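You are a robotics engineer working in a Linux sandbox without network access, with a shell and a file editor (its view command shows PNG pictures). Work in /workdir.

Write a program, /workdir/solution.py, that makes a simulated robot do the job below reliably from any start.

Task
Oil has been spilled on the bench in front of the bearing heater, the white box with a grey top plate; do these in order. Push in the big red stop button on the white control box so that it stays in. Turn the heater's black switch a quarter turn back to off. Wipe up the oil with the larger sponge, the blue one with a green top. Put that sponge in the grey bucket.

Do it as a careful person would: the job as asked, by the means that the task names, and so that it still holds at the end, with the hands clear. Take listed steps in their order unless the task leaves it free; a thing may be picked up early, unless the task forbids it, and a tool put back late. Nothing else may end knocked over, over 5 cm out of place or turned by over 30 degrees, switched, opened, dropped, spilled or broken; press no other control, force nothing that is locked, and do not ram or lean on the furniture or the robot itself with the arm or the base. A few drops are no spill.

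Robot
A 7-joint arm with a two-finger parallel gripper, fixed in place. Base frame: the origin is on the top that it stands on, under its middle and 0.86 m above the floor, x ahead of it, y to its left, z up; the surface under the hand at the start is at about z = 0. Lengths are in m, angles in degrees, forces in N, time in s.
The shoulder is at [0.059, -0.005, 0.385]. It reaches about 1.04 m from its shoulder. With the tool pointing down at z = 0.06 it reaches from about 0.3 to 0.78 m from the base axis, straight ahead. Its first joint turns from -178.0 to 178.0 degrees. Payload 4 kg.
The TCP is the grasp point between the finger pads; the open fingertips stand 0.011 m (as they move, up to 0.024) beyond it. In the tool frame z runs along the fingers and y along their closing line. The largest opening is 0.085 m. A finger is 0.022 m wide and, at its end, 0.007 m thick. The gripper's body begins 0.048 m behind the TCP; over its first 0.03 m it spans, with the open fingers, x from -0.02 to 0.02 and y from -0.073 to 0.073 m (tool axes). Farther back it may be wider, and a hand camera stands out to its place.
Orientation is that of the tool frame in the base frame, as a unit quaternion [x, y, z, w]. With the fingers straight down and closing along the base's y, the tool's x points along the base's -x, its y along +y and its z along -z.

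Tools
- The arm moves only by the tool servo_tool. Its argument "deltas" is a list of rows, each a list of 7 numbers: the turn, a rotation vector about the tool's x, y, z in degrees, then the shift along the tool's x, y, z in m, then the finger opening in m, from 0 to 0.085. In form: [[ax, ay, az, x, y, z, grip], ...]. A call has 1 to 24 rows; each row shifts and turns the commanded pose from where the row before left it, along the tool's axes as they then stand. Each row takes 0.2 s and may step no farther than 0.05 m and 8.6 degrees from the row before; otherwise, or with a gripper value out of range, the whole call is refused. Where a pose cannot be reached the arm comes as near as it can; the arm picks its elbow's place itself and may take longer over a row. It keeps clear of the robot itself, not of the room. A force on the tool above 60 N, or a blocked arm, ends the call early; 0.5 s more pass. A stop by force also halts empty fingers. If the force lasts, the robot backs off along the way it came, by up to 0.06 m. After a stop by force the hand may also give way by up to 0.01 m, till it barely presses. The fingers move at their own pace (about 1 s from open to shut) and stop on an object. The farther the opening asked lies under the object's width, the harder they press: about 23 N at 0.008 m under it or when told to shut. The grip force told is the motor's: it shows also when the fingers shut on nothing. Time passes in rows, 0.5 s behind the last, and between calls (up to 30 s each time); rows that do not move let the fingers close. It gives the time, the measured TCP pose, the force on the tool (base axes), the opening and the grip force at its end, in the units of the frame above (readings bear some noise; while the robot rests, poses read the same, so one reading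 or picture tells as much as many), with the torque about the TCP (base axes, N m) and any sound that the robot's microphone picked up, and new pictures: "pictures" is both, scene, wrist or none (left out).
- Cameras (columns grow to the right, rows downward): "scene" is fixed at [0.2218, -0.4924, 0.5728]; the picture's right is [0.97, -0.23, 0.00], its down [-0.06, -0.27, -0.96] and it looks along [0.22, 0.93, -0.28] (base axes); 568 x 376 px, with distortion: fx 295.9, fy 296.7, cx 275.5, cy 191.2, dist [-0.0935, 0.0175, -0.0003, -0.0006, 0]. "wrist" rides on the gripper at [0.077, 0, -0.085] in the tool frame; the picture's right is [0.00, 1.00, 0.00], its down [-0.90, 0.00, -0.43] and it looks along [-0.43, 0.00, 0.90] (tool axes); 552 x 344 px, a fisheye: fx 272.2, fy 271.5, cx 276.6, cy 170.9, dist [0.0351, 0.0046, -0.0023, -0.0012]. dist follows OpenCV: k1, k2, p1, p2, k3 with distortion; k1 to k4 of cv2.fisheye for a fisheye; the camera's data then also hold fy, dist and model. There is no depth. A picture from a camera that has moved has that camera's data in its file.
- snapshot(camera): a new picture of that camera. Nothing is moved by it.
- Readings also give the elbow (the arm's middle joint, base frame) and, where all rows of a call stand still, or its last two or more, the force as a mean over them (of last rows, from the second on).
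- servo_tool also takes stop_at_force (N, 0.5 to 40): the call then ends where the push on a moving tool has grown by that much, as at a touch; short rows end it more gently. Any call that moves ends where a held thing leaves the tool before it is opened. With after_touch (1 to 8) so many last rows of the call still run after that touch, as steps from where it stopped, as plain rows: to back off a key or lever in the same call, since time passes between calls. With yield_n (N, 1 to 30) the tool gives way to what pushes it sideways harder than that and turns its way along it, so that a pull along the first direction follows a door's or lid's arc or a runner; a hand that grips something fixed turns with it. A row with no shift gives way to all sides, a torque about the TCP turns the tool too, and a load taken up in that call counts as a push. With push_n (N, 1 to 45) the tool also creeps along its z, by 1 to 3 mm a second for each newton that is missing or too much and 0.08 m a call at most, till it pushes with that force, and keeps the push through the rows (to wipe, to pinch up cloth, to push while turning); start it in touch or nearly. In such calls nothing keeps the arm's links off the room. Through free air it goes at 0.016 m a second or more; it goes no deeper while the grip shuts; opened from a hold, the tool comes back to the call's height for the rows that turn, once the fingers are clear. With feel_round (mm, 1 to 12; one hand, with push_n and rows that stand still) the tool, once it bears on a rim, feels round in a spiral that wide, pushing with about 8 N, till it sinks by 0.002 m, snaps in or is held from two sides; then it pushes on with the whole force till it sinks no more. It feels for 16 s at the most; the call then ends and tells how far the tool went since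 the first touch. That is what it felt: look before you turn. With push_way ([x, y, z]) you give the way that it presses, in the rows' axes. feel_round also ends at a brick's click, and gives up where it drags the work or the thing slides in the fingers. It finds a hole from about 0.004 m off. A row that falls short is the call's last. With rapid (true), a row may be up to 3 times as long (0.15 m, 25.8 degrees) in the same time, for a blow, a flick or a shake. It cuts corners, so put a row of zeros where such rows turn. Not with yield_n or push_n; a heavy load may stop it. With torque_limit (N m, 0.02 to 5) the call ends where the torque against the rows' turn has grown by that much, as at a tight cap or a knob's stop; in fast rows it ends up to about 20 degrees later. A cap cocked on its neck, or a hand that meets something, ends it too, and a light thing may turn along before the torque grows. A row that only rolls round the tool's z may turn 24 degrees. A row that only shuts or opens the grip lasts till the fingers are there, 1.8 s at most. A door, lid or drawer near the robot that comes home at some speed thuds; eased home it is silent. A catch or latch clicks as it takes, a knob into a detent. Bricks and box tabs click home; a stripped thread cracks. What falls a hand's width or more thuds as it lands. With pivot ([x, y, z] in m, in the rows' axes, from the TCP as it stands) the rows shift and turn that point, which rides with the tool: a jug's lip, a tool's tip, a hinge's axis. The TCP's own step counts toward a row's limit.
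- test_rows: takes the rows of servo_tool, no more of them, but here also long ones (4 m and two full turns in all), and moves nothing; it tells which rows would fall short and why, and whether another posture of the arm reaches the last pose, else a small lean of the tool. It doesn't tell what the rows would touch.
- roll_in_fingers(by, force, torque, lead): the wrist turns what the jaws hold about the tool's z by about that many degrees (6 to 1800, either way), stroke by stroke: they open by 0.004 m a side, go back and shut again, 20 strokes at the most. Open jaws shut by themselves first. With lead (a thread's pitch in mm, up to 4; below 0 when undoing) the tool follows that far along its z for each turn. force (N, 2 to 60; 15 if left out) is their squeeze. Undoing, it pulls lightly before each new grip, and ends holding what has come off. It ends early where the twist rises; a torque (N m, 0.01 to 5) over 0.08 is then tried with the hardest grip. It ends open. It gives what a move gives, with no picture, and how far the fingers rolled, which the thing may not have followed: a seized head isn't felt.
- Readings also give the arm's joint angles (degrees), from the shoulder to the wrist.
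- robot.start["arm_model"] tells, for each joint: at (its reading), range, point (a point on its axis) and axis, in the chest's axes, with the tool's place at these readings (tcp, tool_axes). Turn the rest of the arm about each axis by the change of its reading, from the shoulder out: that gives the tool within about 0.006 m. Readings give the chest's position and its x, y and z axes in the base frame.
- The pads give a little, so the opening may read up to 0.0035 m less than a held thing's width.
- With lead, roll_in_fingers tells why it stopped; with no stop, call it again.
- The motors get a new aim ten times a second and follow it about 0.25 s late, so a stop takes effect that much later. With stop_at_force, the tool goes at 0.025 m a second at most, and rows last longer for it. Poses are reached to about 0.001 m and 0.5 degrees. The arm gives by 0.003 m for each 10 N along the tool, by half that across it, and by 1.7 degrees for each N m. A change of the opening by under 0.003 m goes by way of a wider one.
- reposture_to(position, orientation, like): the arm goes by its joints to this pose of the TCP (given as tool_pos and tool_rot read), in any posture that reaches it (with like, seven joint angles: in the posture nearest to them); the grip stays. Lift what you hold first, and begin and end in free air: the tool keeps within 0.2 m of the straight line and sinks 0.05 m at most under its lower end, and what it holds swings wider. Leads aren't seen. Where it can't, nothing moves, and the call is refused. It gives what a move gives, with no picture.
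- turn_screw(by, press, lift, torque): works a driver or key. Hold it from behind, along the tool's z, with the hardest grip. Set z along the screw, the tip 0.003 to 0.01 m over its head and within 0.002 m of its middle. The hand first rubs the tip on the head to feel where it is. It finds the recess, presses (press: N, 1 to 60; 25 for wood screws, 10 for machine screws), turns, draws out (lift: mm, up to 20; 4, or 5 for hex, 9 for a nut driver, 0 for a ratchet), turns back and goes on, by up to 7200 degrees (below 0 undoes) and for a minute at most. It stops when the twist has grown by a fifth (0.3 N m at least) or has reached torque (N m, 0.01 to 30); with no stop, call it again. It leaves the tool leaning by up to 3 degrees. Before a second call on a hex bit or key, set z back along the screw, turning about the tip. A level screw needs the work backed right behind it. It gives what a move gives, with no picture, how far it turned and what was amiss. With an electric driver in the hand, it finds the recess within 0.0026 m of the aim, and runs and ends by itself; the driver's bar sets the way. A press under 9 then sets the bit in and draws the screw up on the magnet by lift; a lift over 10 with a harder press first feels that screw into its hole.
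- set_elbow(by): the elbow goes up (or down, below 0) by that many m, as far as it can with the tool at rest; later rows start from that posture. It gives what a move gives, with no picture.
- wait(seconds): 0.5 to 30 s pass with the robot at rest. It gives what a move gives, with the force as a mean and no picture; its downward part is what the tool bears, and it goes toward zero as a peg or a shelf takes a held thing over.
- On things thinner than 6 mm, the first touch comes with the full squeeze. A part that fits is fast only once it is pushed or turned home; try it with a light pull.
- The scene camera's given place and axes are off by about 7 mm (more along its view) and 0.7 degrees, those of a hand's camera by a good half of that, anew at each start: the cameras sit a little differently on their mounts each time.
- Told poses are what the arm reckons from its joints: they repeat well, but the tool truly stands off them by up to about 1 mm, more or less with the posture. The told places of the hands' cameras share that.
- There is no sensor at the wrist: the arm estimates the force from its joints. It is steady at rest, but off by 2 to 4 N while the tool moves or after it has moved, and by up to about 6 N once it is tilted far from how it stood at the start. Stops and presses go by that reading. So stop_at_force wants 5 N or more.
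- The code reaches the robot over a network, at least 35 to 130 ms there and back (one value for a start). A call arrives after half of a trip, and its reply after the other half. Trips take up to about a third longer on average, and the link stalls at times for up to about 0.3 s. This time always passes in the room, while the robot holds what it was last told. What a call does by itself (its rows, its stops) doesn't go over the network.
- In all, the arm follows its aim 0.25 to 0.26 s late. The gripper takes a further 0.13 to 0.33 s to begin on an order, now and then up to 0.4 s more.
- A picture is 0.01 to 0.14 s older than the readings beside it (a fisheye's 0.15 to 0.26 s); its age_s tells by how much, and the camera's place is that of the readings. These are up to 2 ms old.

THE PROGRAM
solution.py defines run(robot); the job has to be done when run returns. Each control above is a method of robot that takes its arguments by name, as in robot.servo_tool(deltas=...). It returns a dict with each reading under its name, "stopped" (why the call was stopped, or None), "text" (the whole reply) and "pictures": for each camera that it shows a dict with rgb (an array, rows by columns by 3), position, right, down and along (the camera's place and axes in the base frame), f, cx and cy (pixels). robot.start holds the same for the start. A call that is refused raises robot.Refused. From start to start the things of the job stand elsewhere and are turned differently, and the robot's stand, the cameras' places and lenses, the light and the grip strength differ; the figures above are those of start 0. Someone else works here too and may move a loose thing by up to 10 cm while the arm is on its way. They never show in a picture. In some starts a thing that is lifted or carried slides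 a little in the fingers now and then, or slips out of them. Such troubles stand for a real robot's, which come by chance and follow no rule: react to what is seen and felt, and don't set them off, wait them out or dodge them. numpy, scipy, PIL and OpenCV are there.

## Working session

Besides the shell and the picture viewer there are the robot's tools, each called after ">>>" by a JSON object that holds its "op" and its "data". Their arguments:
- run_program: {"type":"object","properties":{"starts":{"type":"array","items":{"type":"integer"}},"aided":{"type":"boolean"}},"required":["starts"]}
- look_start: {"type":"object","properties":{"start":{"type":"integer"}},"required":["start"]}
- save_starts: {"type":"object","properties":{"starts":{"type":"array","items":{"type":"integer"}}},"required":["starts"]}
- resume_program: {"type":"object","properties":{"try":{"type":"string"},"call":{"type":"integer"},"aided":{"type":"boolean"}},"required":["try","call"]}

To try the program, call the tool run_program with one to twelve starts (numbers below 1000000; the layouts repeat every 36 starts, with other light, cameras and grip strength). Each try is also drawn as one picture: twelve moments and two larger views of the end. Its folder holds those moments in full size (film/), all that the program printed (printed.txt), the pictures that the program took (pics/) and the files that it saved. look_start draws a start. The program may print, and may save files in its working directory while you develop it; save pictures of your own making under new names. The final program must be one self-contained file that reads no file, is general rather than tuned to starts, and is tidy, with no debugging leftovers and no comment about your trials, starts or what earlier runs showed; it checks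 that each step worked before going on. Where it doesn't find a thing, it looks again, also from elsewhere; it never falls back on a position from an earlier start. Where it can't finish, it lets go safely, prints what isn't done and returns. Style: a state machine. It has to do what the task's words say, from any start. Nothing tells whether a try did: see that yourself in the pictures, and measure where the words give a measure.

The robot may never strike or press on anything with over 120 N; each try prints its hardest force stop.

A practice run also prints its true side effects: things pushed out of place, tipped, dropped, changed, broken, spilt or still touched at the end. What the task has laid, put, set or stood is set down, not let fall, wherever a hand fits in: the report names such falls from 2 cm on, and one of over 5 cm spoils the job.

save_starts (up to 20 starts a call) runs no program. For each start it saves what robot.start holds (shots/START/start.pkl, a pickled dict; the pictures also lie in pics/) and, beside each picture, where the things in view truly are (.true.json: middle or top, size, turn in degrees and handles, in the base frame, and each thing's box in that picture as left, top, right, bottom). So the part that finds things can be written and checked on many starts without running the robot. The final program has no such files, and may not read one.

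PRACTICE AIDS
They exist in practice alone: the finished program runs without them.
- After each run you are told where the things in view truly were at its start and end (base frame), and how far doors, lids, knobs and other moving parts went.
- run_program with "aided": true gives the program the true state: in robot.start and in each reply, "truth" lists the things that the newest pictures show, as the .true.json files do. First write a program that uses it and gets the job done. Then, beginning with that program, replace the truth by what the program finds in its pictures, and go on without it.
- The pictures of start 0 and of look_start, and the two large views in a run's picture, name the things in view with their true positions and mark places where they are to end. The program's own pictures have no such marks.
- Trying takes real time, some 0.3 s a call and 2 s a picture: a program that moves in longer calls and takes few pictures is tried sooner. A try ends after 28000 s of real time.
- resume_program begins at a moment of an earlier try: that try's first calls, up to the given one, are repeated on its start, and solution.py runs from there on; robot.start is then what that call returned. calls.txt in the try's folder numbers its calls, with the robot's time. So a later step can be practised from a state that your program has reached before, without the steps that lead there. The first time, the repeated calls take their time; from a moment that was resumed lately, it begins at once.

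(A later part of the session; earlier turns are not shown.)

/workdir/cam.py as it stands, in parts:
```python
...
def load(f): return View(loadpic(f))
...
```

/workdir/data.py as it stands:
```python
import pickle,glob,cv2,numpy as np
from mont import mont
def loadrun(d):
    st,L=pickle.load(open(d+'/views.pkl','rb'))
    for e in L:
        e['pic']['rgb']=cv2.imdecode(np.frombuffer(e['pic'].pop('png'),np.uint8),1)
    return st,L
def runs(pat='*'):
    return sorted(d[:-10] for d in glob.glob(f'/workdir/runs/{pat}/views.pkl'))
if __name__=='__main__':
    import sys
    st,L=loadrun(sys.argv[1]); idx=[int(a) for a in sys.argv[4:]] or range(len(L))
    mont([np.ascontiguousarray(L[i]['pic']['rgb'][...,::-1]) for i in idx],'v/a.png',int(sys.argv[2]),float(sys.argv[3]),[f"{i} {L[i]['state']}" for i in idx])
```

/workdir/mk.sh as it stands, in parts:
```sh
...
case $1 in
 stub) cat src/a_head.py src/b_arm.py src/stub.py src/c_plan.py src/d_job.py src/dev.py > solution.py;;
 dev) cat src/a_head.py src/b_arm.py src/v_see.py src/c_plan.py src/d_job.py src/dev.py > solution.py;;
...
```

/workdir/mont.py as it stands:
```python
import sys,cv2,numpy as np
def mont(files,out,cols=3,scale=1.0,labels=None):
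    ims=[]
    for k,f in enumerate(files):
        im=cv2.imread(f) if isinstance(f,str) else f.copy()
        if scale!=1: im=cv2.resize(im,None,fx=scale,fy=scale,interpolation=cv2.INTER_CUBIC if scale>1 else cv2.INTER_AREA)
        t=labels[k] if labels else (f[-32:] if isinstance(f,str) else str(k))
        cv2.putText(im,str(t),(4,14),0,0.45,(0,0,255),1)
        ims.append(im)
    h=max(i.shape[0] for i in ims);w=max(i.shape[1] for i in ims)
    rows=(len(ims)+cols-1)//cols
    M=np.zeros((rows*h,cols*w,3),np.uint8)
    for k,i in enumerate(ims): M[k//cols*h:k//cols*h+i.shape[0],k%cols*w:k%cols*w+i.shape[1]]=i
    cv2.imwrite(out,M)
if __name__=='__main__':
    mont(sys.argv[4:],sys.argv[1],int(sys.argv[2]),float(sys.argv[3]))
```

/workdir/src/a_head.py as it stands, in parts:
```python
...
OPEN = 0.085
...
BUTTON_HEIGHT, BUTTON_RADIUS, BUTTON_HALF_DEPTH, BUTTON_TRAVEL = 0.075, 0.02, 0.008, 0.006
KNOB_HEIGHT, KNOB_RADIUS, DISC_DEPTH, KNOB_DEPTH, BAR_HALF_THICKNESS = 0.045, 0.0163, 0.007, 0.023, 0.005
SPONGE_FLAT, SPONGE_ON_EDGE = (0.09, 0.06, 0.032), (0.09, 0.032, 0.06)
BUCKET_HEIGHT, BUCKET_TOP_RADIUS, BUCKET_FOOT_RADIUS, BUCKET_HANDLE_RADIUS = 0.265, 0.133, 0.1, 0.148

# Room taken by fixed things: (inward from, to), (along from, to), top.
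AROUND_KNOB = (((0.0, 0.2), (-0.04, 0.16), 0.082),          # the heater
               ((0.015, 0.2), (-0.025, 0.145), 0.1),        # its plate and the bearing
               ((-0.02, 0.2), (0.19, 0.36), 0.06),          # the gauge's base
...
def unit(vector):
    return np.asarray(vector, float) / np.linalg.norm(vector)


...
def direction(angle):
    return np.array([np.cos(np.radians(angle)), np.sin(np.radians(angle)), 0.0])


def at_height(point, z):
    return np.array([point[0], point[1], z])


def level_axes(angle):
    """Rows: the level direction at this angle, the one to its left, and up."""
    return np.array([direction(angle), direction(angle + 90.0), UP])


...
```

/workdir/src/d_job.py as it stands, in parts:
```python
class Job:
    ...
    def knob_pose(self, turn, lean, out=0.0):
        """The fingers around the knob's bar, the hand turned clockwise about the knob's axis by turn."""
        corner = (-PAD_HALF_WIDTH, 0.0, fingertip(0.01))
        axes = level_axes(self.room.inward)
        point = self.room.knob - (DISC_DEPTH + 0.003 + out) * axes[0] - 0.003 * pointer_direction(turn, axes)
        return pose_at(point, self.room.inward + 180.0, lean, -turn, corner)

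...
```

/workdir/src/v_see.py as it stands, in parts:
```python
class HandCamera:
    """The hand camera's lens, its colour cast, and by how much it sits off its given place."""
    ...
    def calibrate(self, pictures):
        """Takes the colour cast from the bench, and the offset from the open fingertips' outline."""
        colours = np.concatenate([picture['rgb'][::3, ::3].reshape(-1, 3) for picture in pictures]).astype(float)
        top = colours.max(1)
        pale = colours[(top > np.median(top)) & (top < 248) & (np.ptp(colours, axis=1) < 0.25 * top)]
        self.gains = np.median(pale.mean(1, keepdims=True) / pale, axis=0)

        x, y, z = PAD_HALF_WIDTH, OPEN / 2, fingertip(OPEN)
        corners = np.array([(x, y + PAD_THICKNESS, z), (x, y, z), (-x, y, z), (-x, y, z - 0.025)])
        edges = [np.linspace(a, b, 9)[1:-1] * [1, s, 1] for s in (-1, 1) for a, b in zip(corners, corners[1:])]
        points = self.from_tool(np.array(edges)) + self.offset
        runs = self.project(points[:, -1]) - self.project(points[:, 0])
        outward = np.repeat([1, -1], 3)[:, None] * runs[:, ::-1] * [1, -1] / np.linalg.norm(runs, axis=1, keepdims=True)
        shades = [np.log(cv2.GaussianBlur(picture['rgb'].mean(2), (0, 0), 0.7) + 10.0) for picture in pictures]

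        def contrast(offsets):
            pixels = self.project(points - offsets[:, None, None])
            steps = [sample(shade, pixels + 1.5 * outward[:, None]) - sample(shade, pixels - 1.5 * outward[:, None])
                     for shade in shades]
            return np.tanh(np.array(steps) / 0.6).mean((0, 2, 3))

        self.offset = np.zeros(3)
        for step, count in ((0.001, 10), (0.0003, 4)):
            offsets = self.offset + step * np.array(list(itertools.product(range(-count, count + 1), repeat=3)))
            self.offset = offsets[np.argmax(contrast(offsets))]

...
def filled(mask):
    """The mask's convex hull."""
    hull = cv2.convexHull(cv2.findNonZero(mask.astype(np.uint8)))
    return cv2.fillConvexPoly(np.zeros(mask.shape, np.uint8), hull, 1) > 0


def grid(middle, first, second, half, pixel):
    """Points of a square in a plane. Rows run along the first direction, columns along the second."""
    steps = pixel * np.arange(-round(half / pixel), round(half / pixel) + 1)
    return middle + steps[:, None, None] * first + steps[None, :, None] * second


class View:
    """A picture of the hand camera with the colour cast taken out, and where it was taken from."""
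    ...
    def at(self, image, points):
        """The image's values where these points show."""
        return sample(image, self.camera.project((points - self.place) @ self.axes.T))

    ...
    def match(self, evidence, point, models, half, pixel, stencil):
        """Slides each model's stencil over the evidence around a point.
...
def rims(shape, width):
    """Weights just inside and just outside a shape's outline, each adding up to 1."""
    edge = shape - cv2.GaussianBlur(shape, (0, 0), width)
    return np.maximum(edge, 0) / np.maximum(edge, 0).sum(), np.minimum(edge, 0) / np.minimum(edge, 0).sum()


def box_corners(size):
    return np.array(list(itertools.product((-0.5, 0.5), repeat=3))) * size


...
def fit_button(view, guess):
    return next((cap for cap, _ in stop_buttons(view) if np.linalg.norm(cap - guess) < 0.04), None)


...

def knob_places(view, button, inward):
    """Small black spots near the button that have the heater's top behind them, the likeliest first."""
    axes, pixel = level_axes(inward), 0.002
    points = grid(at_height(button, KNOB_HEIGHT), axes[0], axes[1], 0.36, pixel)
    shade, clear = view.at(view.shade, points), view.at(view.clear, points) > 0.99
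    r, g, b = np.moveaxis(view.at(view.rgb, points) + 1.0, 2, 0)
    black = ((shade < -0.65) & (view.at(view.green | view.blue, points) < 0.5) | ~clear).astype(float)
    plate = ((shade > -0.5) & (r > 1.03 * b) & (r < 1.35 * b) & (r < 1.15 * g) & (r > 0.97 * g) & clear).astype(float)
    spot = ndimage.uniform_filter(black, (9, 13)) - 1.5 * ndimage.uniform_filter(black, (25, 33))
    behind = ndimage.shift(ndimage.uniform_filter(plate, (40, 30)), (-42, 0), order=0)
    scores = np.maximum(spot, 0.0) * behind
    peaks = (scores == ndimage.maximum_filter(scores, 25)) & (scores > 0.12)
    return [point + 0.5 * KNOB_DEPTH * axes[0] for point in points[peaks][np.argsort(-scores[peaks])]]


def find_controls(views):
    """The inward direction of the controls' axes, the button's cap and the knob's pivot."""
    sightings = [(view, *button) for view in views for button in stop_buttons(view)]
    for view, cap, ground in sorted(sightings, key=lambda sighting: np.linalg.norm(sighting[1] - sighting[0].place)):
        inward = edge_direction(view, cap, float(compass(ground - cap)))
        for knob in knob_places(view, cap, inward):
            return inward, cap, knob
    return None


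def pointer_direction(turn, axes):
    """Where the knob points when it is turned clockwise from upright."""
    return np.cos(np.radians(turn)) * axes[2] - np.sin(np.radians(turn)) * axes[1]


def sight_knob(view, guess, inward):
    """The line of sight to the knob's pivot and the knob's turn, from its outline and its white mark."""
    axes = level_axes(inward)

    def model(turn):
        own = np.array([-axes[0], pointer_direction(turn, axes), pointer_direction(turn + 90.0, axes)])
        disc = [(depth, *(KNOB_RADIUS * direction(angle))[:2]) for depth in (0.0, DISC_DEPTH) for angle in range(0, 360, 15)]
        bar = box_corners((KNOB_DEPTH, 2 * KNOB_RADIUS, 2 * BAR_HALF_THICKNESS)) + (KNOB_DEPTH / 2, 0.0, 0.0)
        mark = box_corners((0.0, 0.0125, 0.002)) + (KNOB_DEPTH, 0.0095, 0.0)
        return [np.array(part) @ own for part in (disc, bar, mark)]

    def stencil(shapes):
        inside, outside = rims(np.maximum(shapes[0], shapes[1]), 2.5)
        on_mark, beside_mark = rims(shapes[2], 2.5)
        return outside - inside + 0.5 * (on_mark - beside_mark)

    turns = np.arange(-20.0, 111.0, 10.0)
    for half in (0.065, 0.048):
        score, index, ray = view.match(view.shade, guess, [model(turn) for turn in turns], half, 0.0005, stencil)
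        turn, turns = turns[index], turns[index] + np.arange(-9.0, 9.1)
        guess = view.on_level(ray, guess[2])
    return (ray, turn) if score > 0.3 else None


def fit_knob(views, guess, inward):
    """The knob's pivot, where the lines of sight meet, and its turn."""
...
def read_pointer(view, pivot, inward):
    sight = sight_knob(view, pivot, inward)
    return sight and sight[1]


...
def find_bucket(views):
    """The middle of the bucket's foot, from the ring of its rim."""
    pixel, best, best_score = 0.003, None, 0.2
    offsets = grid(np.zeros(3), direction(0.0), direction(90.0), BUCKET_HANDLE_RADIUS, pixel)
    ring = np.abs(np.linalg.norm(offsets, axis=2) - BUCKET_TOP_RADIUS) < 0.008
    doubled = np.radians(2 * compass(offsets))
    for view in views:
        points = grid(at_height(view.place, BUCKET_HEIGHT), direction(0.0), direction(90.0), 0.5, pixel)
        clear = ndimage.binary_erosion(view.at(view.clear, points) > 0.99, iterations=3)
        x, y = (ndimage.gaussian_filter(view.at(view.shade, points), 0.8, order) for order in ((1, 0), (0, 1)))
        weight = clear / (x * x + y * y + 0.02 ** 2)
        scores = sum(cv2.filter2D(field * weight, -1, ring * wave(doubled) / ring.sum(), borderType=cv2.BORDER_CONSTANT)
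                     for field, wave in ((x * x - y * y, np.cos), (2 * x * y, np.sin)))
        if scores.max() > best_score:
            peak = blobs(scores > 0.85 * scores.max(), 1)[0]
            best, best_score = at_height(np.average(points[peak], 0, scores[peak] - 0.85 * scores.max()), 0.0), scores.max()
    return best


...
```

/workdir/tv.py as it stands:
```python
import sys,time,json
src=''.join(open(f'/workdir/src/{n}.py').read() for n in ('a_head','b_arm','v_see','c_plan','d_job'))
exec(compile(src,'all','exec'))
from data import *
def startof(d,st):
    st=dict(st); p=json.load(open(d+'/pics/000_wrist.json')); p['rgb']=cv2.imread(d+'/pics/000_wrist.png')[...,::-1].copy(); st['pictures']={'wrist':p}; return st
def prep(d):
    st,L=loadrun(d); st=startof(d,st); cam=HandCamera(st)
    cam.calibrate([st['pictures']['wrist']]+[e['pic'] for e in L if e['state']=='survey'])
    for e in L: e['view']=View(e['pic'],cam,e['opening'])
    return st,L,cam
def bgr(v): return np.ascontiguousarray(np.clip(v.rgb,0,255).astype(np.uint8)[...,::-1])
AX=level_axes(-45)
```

View /workdir/v/a.png

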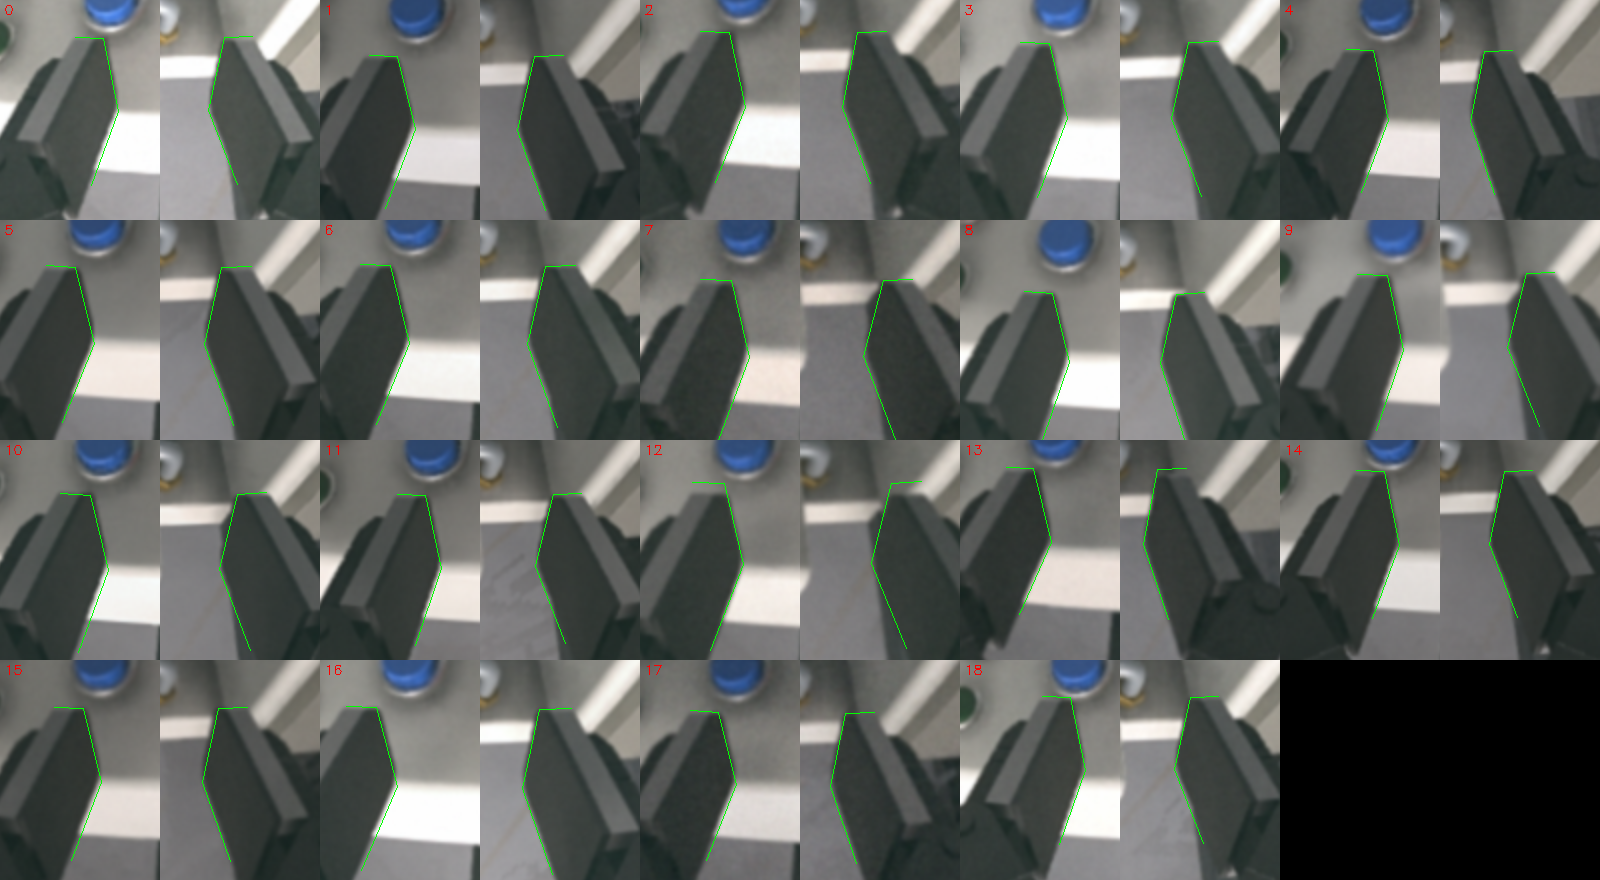

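```bash
cd /workdir && sed -i 's/(-x, y, z - 0.025)\])/(-x, y, z - 0.012)])/' src/v_see.py && cat > t11.py <<'E'
from tv import *
ims=[]
for d in [runs()[i] for i in (2,4,7,9,16)]:
    st,L,cam=prep(d)
    k=np.array(L[1]['truth']['heater switch']['pivot'])
    for e in [e for e in L if e['state'] in('find_switch','turn_switch')][-4:]:
        v=e['view']; turn=e['truth']['heater switch']['now']
        sight=unit(k-v.place); a=unit(np.cross(sight,v.axes[0])); b=np.cross(a,sight); px=0.0002
        c=k-0.01*AX[0]; pts=grid(c,a,b,0.033,px); im=np.clip(v.at(v.rgb,pts)*1.5,0,255).astype(np.uint8)[...,::-1].copy()
        def P(X):
            r=X-v.place; q=v.place+r*(((c-v.place)@sight)/(r@sight))[:,None]-c
            return np.round(np.c_[q@b,q@a]/px+len(im)//2).astype(np.int32)
        own=np.array([-AX[0],pointer_direction(turn,AX),pointer_direction(turn+90,AX)])
        for dep in(0,DISC_DEPTH): cv2.polylines(im,[P(k+np.array([(dep,*(KNOB_RADIUS*direction(t))[:2]) for t in range(0,360,10)])@own)],True,(0,255,0))
        cv2.polylines(im,[P(k+np.array([(KNOB_DEPTH,s*KNOB_RADIUS,u*BAR_HALF_THICKNESS) for s,u in((1,1),(1,-1),(-1,-1),(-1,1))])@own)],True,(0,0,255))
        ims.append(im)
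mont(ims,'v/a.png',4)
E
python3 t11.py; python3 -c "
import json;print([t for t in json.load(open('/workdir/shots/0/pics/000_scene.true.json'))['things'] if 'switch' in t['name']])"
```

```text
[{'name': 'heater switch', 'centre': [0.708, 0.129, 0.045], 'handles': [[0.703, 0.135, 0.045]], 'moves': 'turns', 'axis': [0.71, -0.71, 0.0], 'pivot': [0.716, 0.122, 0.045], 'now': 90.0, 'shut_open': [0.0, 90.0], 'box': [383, 294, 394, 305]}]
```

View /workdir/v/a.png

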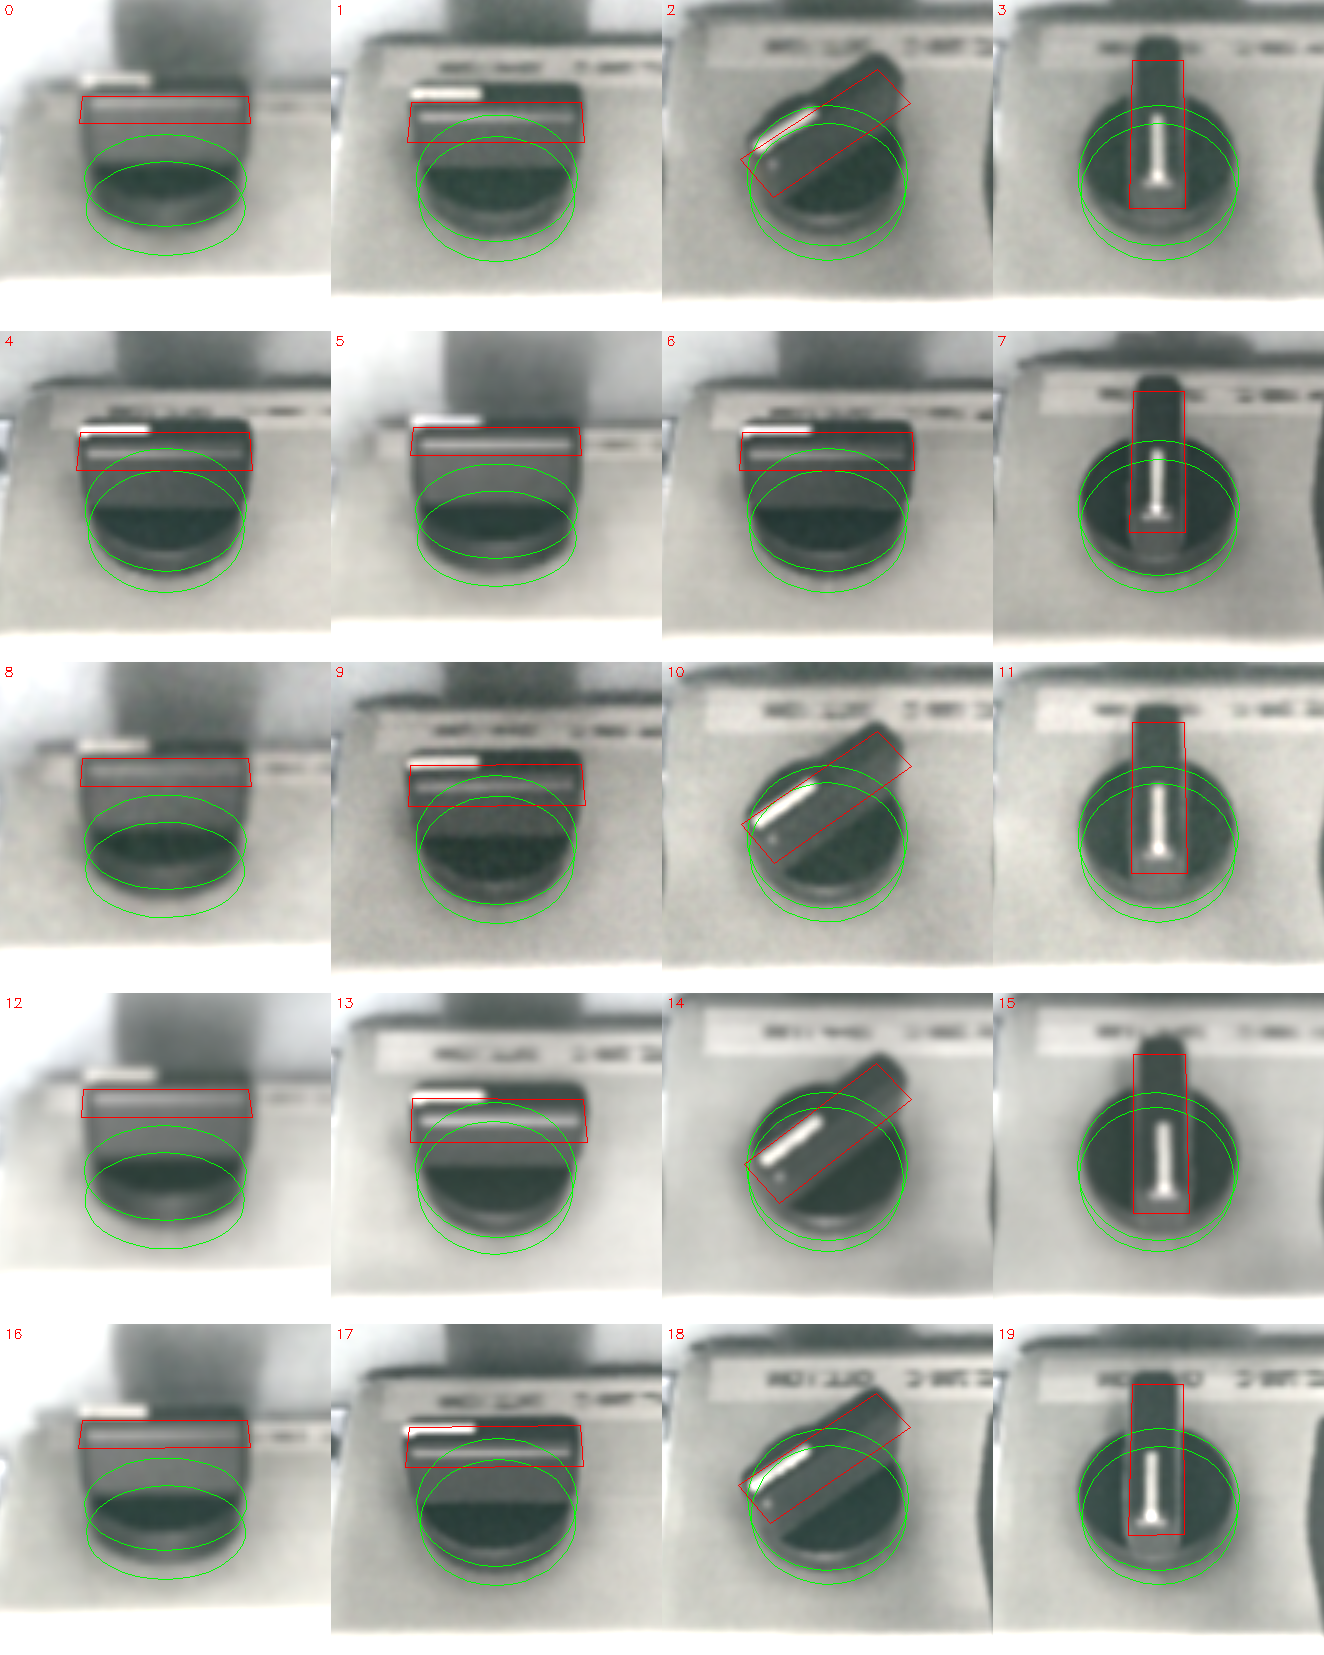

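```bash
cd /workdir && cat > t12.py <<'E'
from tv import *
D=[]
for d in runs():
    st,L=loadrun(d); st=startof(d,st); cam=HandCamera(st); cam.calibrate([st['pictures']['wrist']]+[e['pic'] for e in L if e['opening']==OPEN][:6])
    c=np.array(L[1]['truth']['heater switch']['pivot']); n=AX[0]; k=c+(0.42-c@n)*n
    for e in [e for e in L if e['state'] in('find_switch','turn_switch')][-4:]:
        D.append((View(e['pic'],cam,e['opening']),k,e['truth']['heater switch']['now'],d[-8:]))
print(np.round([ (np.array(L[1]['truth']['heater switch']['pivot']))@AX[0]],4))
def ev(p,show=False):
    d0,d1,dep,R,hl,ht,m0,m1=p
    S=[];Q=[]
    for v,k,turn,name in D[::1 if show else 3]:
        own=np.array([-AX[0],pointer_direction(turn,AX),pointer_direction(turn+90,AX)])
        disc=[(x,*(R*direction(a))[:2]) for x in(d0,d1) for a in range(0,360,15)]
        bar=box_corners((dep-d1,2*hl,2*ht))+((dep+d1)/2,0,0); mark=box_corners((0,m1-m0,0.002))+(dep,(m0+m1)/2,0)
        def stencil(sh):
            i,o=rims(np.maximum(sh[0],sh[1]),2.5); a,b=rims(sh[2],2.5); return o-i+0.5*(a-b)
        s,_,ray=v.match(v.shade,k,[[np.array(x)@own for x in(disc,bar,mark)]],0.05,0.0005,stencil)
        si=unit(k-v.place); a=unit(np.cross(si,v.axes[0])); S.append(s); dist=np.linalg.norm(k-v.place)
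        Q.append((ray@a*dist,ray@np.cross(si,a)*dist,a@AX[0],a[2]))
    return np.mean(S),np.array(Q),np.array(S)
p=np.array([0.004,0.010,0.027,0.016,0.016,0.0045,0.003,0.016])
best=ev(p)[0]
for step in(0.001,0.001,0.0005,0.0005):
    for i in range(8):
        if i==0: continue
        for s in(-1,1):
            while True:
                q=p.copy(); q[i]+=s*step; sc=ev(q)[0]
                if sc>best+1e-4: best,p=sc,q
                else: break
    print(np.round(p*1000,1),best)
m,Q,S=ev(p,True)
x=np.linalg.lstsq(Q[:,2:],Q[:,0],rcond=None)[0]; print('dn,dz',x*1000,'res',np.std(Q[:,0]-Q[:,2:]@x)*1000,'lat',Q[:,1].mean()*1000,Q[:,1].std()*1000,'smin',np.sort(S)[:8])
E
time python3 t12.py
```

```text
[0.42]
[ 4.   8.  28.  16.  16.   3.5  3.  15. ] 0.5581476926803589
[ 4.   8.  28.  16.  16.   3.5  3.  15. ] 0.5581476926803589
[ 4.   8.  27.5 16.  16.   3.5  3.  15.5] 0.5609534120559693
[ 4.   8.  27.5 16.  16.   3.5  3.  15.5] 0.5609534120559693
dn,dz [ 0.74550509 -1.28163146] res 1.0641915877418853 lat 0.6621280417302783 1.0103898450839797 smin [0.21424    0.23334514 0.24946429 0.2859602  0.29970032 0.31181851
 0.32340759 0.33856046]
real	0m31.401s
user	0m27.686s
sys	0m1.437s
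```

```bash
cd /workdir && python3 - <<'E'
s=open('src/a_head.py').read()
s=s.replace("= 0.045, 0.0163, 0.007, 0.023, 0.005","= 0.045, 0.016, 0.009, 0.0275, 0.004")
open('src/a_head.py','w').write(s)
s=open('src/v_see.py').read()
s=s.replace("""        disc = [(depth, *(KNOB_RADIUS * direction(angle))[:2]) for depth in (0.0, DISC_DEPTH) for angle in range(0, 360, 15)]
        bar = box_corners((KNOB_DEPTH, 2 * KNOB_RADIUS, 2 * BAR_HALF_THICKNESS)) + (KNOB_DEPTH / 2, 0.0, 0.0)
        mark = box_corners((0.0, 0.0125, 0.002)) + (KNOB_DEPTH, 0.0095, 0.0)
""","""        disc = [(depth, *(KNOB_RADIUS * direction(angle))[:2])
                for depth in (DISC_DEPTH / 2, DISC_DEPTH) for angle in range(0, 360, 15)]
        bar = list(itertools.product((DISC_DEPTH, KNOB_DEPTH), (-KNOB_RADIUS, KNOB_RADIUS),
                                     (-BAR_HALF_THICKNESS, BAR_HALF_THICKNESS)))
        mark = list(itertools.product((KNOB_DEPTH,), (0.003, KNOB_RADIUS - 0.0005), (-0.001, 0.001)))
""").replace("if score > 0.3 else None","if score > 0.18 else None")
open('src/v_see.py','w').write(s)
s=open('src/d_job.py').read()
s=s.replace("(DISC_DEPTH + 0.003 + out)","(DISC_DEPTH + 0.004 + out)")
open('src/d_job.py','w').write(s)
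E
cat > tv.py <<'E'
import sys,time,json
src=''.join(open(f'/workdir/src/{n}.py').read() for n in ('a_head','b_arm','v_see','c_plan','d_job'))
exec(compile(src,'all','exec'))
from data import *
def startof(d,st):
    st=dict(st); p=json.load(open(d+'/pics/000_wrist.json')); p['rgb']=cv2.imread(d+'/pics/000_wrist.png')[...,::-1].copy(); st['pictures']={'wrist':p}; return st
def prep(d):
    st,L=loadrun(d); st=startof(d,st); cam=HandCamera(st)
    cam.calibrate([st['pictures']['wrist']]+[e['pic'] for e in L if e['opening']==OPEN][:6])
    for e in L: e['view']=View(e['pic'],cam,e['opening'])
    return st,L,cam
def bgr(v): return np.ascontiguousarray(np.clip(v.rgb,0,255).astype(np.uint8)[...,::-1])
AX=level_axes(-45)
def mm(x): return np.round(np.asarray(x)@AX.T*1000,1)
np.set_printoptions(suppress=True,linewidth=200)
E
cat > t13.py <<'E'
from tv import *
for d in runs(sys.argv[1] if len(sys.argv)>1 else '*'):
    st,L,cam=prep(d); T=L[1]['truth']; k=np.array(T['heater switch']['pivot']); b=np.array(T['cell stop button']['centre'])-0.004*AX[0]
    S=[e['view'] for e in L if e['state']=='survey']
    c=find_controls(S); bk=find_bucket(S)
    if c is None: print(d,'NO CONTROLS'); continue
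    P=[fit_button(e['view'],b) for e in L if e['state']=='press_button']
    f=fit_knob([e['view'] for e in L if e['state']=='find_switch'][:2],c[2],c[0])
    pt=[(read_pointer(e['view'],k,c[0]),e['truth']['heater switch']['now']) for e in L if e['state']=='turn_switch']
    bk2=[find_bucket([e['view']]) for e in L if e['state'] in('put_in_bucket','check_bucket')][-2:]
    tb=at_height(L[-1]['truth']['bucket']['centre'],0)
    print(d[-7:],'in %.1f'%c[0],'b',mm(c[1]-b)[:2],mm(P[0]-b)[:2],mm(P[1]-P[0])[0],'k',mm(c[2]-k)[:2],f and mm(f[0]-k),f and f[1],[(a if a is None else float(a),b) for a,b in pt],'bk',[None if x is None else mm(x-tb)[:2].tolist() for x in [bk]+bk2])
E
time python3 t13.py
```

```text
_start0 in -42.6 b [-1.9  0.7] [-3.2  0.7] 5.7 k [ 19.1 181.6] None None [(53.0, 52.2), (0.0, -0.0)] bk [[-5.1, -0.5], [-0.1, 1.9], [-0.6, 2.3]]
_start2 in -44.9 b [1.4 0.9] [-1.   1.3] 5.8 k [ 1.2 -3.3] [ 0.3  0.9 -0.1] 91.0 [(51.0, 51.2), (-1.0, -0.0)] bk [[-0.3, -3.3], [1.1, -0.0], [1.1, 0.1]]
start10 in -44.4 b [-1.6 -0.1] [-4.1  0.9] 5.4 k [ 1.6 -3.7] [-1.5  0.3 -0. ] 95.0 [(52.0, 51.7), (-1.0, -0.0)] bk [[-2.7, -5.9], [2.1, -0.8], [-5.1, 6.2]]
start15 in -45.4 b [ 0.6 -4.3] [ 1.  -1.7] 5.8 k [7.1 0.2] [ 1.6 -2.   0. ] 89.0 [(0.0, -0.0)] bk [[0.5, -13.8], [0.0, -5.2], [-0.9, -5.7]]
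start20 in -44.4 b [0.5 0.6] [-1.1  0.6] 5.9 k [-0.4  3. ] [ 0.1  0.5 -0.1] 93.0 [(1.0, 0.0)] bk [[-4.8, -1.1], [0.5, 1.6], [1.3, 1.8]]
start21 in -44.4 b [ 0.7 -1.6] [ 0.2 -0.4] 5.7 k [3.9 0.8] [ 0.3 -0.9  0.1] 93.0 [(52.0, 52.0), (0.0, 0.4)] bk [[-3.3, -5.0], [-4.5, 0.0], [-3.5, -0.2]]
start23 in -44.4 b [-1.9 -0.6] [-3.   0.6] 6.2 k [1.3 1.7] [-1.2  0.  -0. ] 90.0 [(52.0, 52.3), (-1.0, -0.0)] bk [[-2.3, -7.4], [-0.9, 2.1], [1.7, 2.9]]
start33 in -44.4 b [-3.1  0.9] [-2.4  0.3] 5.6 k [-0.   3.2] [-1.4 -0.2 -0.1] 92.0 [(52.0, 51.4), (1.0, -0.0)] bk [[-3.1, -5.2], [-2.6, -0.9], [-2.5, 0.9]]
start38 in -44.6 b [2.4 0.4] [ 1.1 -0.2] 5.8 k [ 146.6 -151.3] None None [(53.0, 51.7), (0.0, -0.0)] bk [[0.3, -3.7], [1.7, -1.0], [1.5, -1.2]]
start39 in -44.6 b [-0.5  1.8] [-1.8  0. ] 6.1 k [ 145.6 -147.8] None None [(51.0, 49.9), (1.0, -0.0)] bk [[0.4, -3.3], [-1.9, 0.6], [-1.0, 0.8]]
start41 in -44.9 b [-1.5 -2.3] [-1.4 -0.7] 6.0 k [3.  0.8] [-0.1 -1.5 -0. ] 91.0 [(-1.0, -0.0)] bk [[-3.3, -4.4], [-2.0, 2.4], [-0.8, 2.6]]
start42 in -44.9 b [-0.  -3.6] [ 0.2 -1.5] 6.3 k [ 149.6 -163.5] None None [(0.0, 0.0)] bk [[-3.3, 0.3], [-4.3, -1.7], [-4.1, -1.0]]
start45 in -44.9 b [-1.  -0.8] [ 0.1 -0.3] 5.7 k [ 3.5 -3.8] [-0.2 -1.   0. ] 90.0 [(52.0, 51.2), (1.0, -0.0)] bk [[-1.6, -7.4], [2.1, -2.3], [-5.9, 0.8]]
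start48 in -45.9 b [ 1.1 -1.2] [ 1.9 -0.3] 6.0 k [3.6 2. ] [ 2.  -0.7  0.1] 92.0 [(51.0, 51.2), (0.0, -0.0)] bk [[-0.7, -6.1], [2.4, -3.9], [2.3, -3.5]]
start62 in -44.6 b [-0.7 -3.3] [ 0.1 -1.6] 6.6 k [-2.8 -8.6] [ 0.8 -2.4 -0. ] 93.0 [(52.0, 51.5), (0.0, -0.0)] bk [[0.1, -7.1], [1.9, -4.1], [-2.6, -2.7]]
start65 in -45.1 b [0.1 0.9] [-0.8  0.5] 5.3 k [ 142.3 -151.3] None None [(-1.0, 0.0)] bk [[-2.1, -5.2], [0.9, 0.0], [0.9, 1.2]]
start67 in -44.9 b [-0.9  1.9] [-0.2  0.2] 6.4 k [3.6 5. ] [ 0.6 -0.1  0.1] 94.0 [(52.0, 51.8), (1.0, -0.0)] bk [[-3.9, -4.5], [-4.1, -0.8], [-3.8, 0.1]]
start68 in -43.9 b [ 0.1 -0.9] [ 0.7 -0.6] 5.2 k [ 2.  -1.2] [ 0.6 -1.2 -0.1] 93.0 [(52.0, 52.2), (-1.0, 0.0)] bk [[0.3, -6.3], [-2.7, -2.3], [-2.4, -1.8]]
start71 in -45.1 b [ 2.4 -0.9] [ 4.  -0.2] 6.3 k [2.8 3.3] [ 2.3 -0.2  0.1] 91.0 [(51.0, 50.6), (1.0, -0.0)] bk [[-0.7, -7.0], [-0.4, -1.4], [-0.8, -1.4]]
real	0m46.996s
user	0m44.251s
sys	0m0.651s
```

```bash
cd /workdir && cat > t14.py <<'E'
from tv import *
ims=[];prof=[]
for i,d in enumerate(runs()):
    st,L,cam=prep(d); T=L[1]['truth']; k=np.array(T['heater switch']['pivot'])
    v=L[1]['view']
    if i in(0,8,9,11):
        pts=grid(k-0.1*AX[1],AX[0],AX[1],0.36,0.002); im=np.clip(v.at(v.rgb,pts),0,255).astype(np.uint8)[...,::-1].copy(); ims.append(im)
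        print([np.round(v.at(v.rgb,grid(k+[a,b,0]@AX,AX[0],AX[1],0.008,0.002)).mean((0,1))) for a,b in((0.06,0.01),(0.12,0.0),(-0.06,-0.05))])
    v=L[-1]['view']; tb=at_height(L[-1]['truth']['bucket']['centre'],0.265)
    rs=np.arange(0.11,0.16,0.001); pol=tb+rs[:,None,None]*np.array([direction(a) for a in range(360)])
    sh=v.at(v.shade,pol); cl=v.at(v.clear,pol)>.99
    prof.append(np.ma.median(np.ma.array(sh,mask=~cl),1).filled(0))
    if i in(0,3,6,12):
        for e in (L[0],L[-1]):
            v=e['view']; pts=grid(tb,AX[0],AX[1],0.18,0.001); im=np.clip(v.at(v.rgb,pts),0,255).astype(np.uint8)[...,::-1].copy(); cv2.circle(im,(180,180),133,(0,255,0)); ims.append(im)
print(dict(zip(np.round(rs,3).tolist(),np.round(np.mean(prof,0),2).tolist())))
mont(ims,'v/a.png',4)
E
python3 t14.py
```

```text
[array([255., 254., 254.], dtype=float32), array([252., 252., 251.], dtype=float32), array([254., 254., 254.], dtype=float32)]
[array([185., 177., 167.], dtype=float32), array([167., 160., 150.], dtype=float32), array([188., 187., 187.], dtype=float32)]
[array([211., 203., 193.], dtype=float32), array([183., 177., 168.], dtype=float32), array([220., 218., 218.], dtype=float32)]
[array([229., 218., 206.], dtype=float32), array([209., 199., 188.], dtype=float32), array([152., 152., 152.], dtype=float32)]
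{0.11: -0.49000000953674316, 0.111: -0.47999998927116394, 0.112: -0.47999998927116394, 0.113: -0.4699999988079071, 0.114: -0.46000000834465027, 0.115: -0.44999998807907104, 0.116: -0.4399999976158142, 0.117: -0.4300000071525574, 0.118: -0.41999998688697815, 0.119: -0.4099999964237213, 0.12: -0.3799999952316284, 0.121: -0.3499999940395355, 0.122: -0.33000001311302185, 0.123: -0.28999999165534973, 0.124: -0.27000001072883606, 0.125: -0.23999999463558197, 0.126: -0.20999999344348907, 0.127: -0.23000000417232513, 0.128: -0.25999999046325684, 0.129: -0.3199999928474426, 0.13: -0.4099999964237213, 0.131: -0.4399999976158142, 0.132: -0.4300000071525574, 0.133: -0.38999998569488525, 0.134: -0.2800000011920929, 0.135: -0.18000000715255737, 0.136: -0.10000000149011612, 0.137: -0.019999999552965164, 0.138: 0.03999999910593033, 0.139: 0.05999999865889549, 0.14: 0.07000000029802322, 0.141: 0.07999999821186066, 0.142: 0.07999999821186066, 0.143: 0.07999999821186066, 0.144: 0.07999999821186066, 0.145: 0.07999999821186066, 0.146: 0.07999999821186066, 0.147: 0.07999999821186066, 0.148: 0.07999999821186066, 0.149: 0.07999999821186066, 0.15: 0.07999999821186066, 0.151: 0.07999999821186066, 0.152: 0.07999999821186066, 0.153: 0.07999999821186066, 0.154: 0.07000000029802322, 0.155: 0.07000000029802322, 0.156: 0.07000000029802322, 0.157: 0.07000000029802322, 0.158: 0.07000000029802322, 0.159: 0.07000000029802322}
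```

View /workdir/v/a.png

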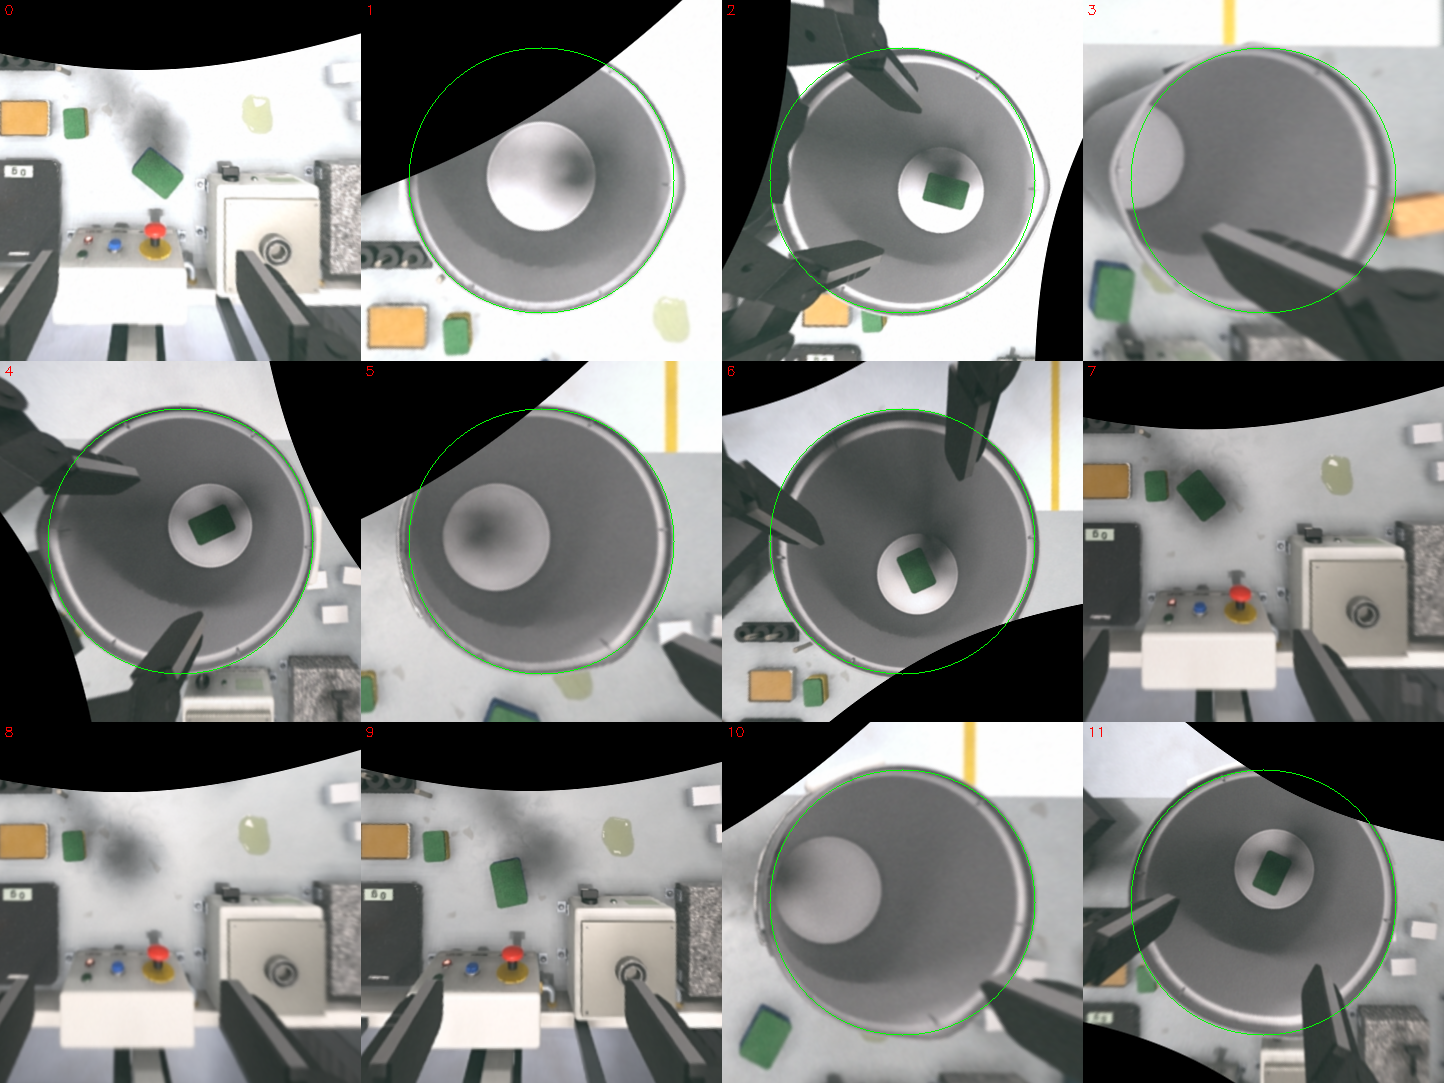

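```bash
cd /workdir && python3 - <<'E'
s=open('src/v_see.py').read()
old=s[s.index('def knob_places'):s.index('def find_controls')]
new='''def find_knob(view, button, inward):
    """The knob's pivot: a small black spot in the button's row with the heater's pale top behind it."""
    axes, pixel = level_axes(inward), 0.002
    points = grid(at_height(button, KNOB_HEIGHT), axes[0], axes[1], 0.36, pixel)
    shade, clear = view.at(view.shade, points), view.at(view.clear, points) > 0.99
    coloured = view.at(view.green | view.blue | view.yellow | view.red, points) > 0.5
    black = ((shade < -0.6) & ~coloured | ~clear).astype(float)
    pale = ((ndimage.minimum_filter(shade, 3) > -0.55) & ~coloured & clear).astype(float)
    spot = ndimage.uniform_filter(black, (9, 13)) - 1.5 * ndimage.uniform_filter(black, (25, 33))
    outline = ndimage.uniform_filter(ndimage.gaussian_gradient_magnitude(shade, 1.0), (15, 21))
    behind = ndimage.shift(ndimage.uniform_filter(pale, (30, 24)), (-30, 0), order=0)
    scores = np.maximum(spot, 0.0) * behind * (outline > 0.04) * (np.abs((points - button) @ axes[0] + 0.06) < 0.1)
    if scores.max() < 0.15:
        return None
    return points[np.unravel_index(np.argmax(scores), scores.shape)] + 0.5 * KNOB_DEPTH * axes[0]


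'''
s=s.replace(old,new).replace("""        for knob in knob_places(view, cap, inward):
            return inward, cap, knob
""","""        knob = find_knob(view, cap, inward)
        if knob is not None:
            return inward, cap, knob
""")
s=s.replace("- BUCKET_TOP_RADIUS) < 0.008","- RIM_RADIUS) < RIM_HALF_WIDTH").replace("grid(at_height(view.place, BUCKET_HEIGHT)","grid(at_height(view.place, RIM_HEIGHT)")
open('src/v_see.py','w').write(s)
s=open('src/a_head.py').read()
s=s.replace("\n\n# Room taken","\nRIM_HEIGHT, RIM_RADIUS, RIM_HALF_WIDTH = 0.255, 0.133, 0.008\n\n# Room taken")
open('src/a_head.py','w').write(s)
E
cat > t15.py <<'E'
import tv
from tv import *
A=[];B=[]
for d in runs():
    st,L,cam=prep(d); T=L[1]['truth']; k=np.array(T['heater switch']['pivot']);tb=at_height(L[-1]['truth']['bucket']['centre'],0)
    A.append((L[0]['view'],tb)); B+= [(L[-1]['view'],tb),(L[-2]['view'],tb)]
    c=find_controls([L[0]['view'],L[1]['view']]); c0=find_controls([L[0]['view']]); print(d[-8:],c and mm(c[2]-k),c0 and (c0[0],mm(c0[2]-k)))
for z,r,w in [(0.255,0.133,0.008),(0.25,0.133,0.008),(0.25,0.138,0.008),(0.245,0.14,0.008),(0.25,0.138,0.011),(0.245,0.14,0.011),(0.255,0.135,0.011),(0.24,0.142,0.011)]:
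    tv.RIM_HEIGHT,tv.RIM_RADIUS,tv.RIM_HALF_WIDTH=z,r,w
    out=[]
    for S in(A,B):
        E=np.array([mm(find_bucket([v])-tb)[:2] for v,tb in S]); out+=[np.round(E.mean(0),1),np.round(E.std(0),1),np.abs(E).max()]
    print(z,r,w,*out)
E
time python3 t15.py
```

```text
9_start0 [-3.3 -3.5  0. ] None
9_start2 [-0.8  4.7  0. ] (np.float64(-43.87499999999999), array([12.1,  2.9,  0. ]))
_start10 [ 110.  -218.5    0. ] None
_start15 [ 140.2 -148.7    0. ] (np.float64(-44.125000000000014), array([17.9, -1.1,  0. ]))
_start20 [-0.3 -5.   0. ] None
_start21 [ 1.9 -7.2  0. ] None
_start23 [1.3 1.7 0. ] None
_start33 [-1.9 -4.8  0. ] None
_start38 [-0.5  3.8  0. ] (np.float64(-44.62499999999999), array([10.6,  3.9,  0. ]))
_start39 [4.6 5.2 0. ] (np.float64(-43.62499999999999), array([8.3, 4.6, 0. ]))
_start41 [-1.  -7.2  0. ] None
_start42 [ 1.2 -7.8  0. ] None
_start45 [ 137.8 -149.5    0. ] None
_start48 [5.6 4.  0. ] (np.float64(-43.625), array([10.4, -2.6,  0. ]))
_start62 [ 138.1 -155.7    0. ] None
_start65 [ 138.3 -147.3    0. ] (np.float64(-44.12499999999999), array([7.9, 0.9, 0. ]))
_start67 [5.6 3.  0. ] (np.float64(-43.62500000000001), array([7.6, 4.2, 0. ]))
_start68 [ 2.1 -7.2  0. ] None
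_start71 [ 140.5 -149.     0. ] (np.float64(-44.624999999999986), array([12.2,  2.4,  0. ]))
0.255 0.133 0.008 [ 0.3 -1.8] [1.9 2.4] 7.6 [0.1 2. ] [2.3 2.1] 6.5
0.25 0.133 0.008 [1.4 0.2] [2.4 2.4] 5.2 [0.8 2.9] [2.9 2.4] 8.7
0.25 0.138 0.008 [-0.7 -1. ] [1.4 1.1] 3.6 [-0.7  0. ] [1.9 2. ] 4.4
0.245 0.14 0.008 [-0.4  0.3] [1.4 1.7] 4.7 [-0.6 -0.1] [2. 2.] 4.1
0.25 0.138 0.011 [-1.2 -1. ] [1.5 1.1] 4.0 [-0.7 -0.3] [1.9 1.9] 4.4
0.245 0.14 0.011 [-0.9  0.4] [1.6 1.6] 4.4 [-0.6 -0.2] [1.9 1.9] 4.2
0.255 0.135 0.011 [-1.1 -2.1] [1.2 1.6] 6.8 [-0.5  0.5] [1.9 1.8] 3.9
0.24 0.142 0.011 [-0.5  1.9] [1.6 2.5] 7.4 [-0.5 -0.2] [2.  1.9] 4.6
real	0m54.118s
user	0m53.506s
sys	0m1.566s
```

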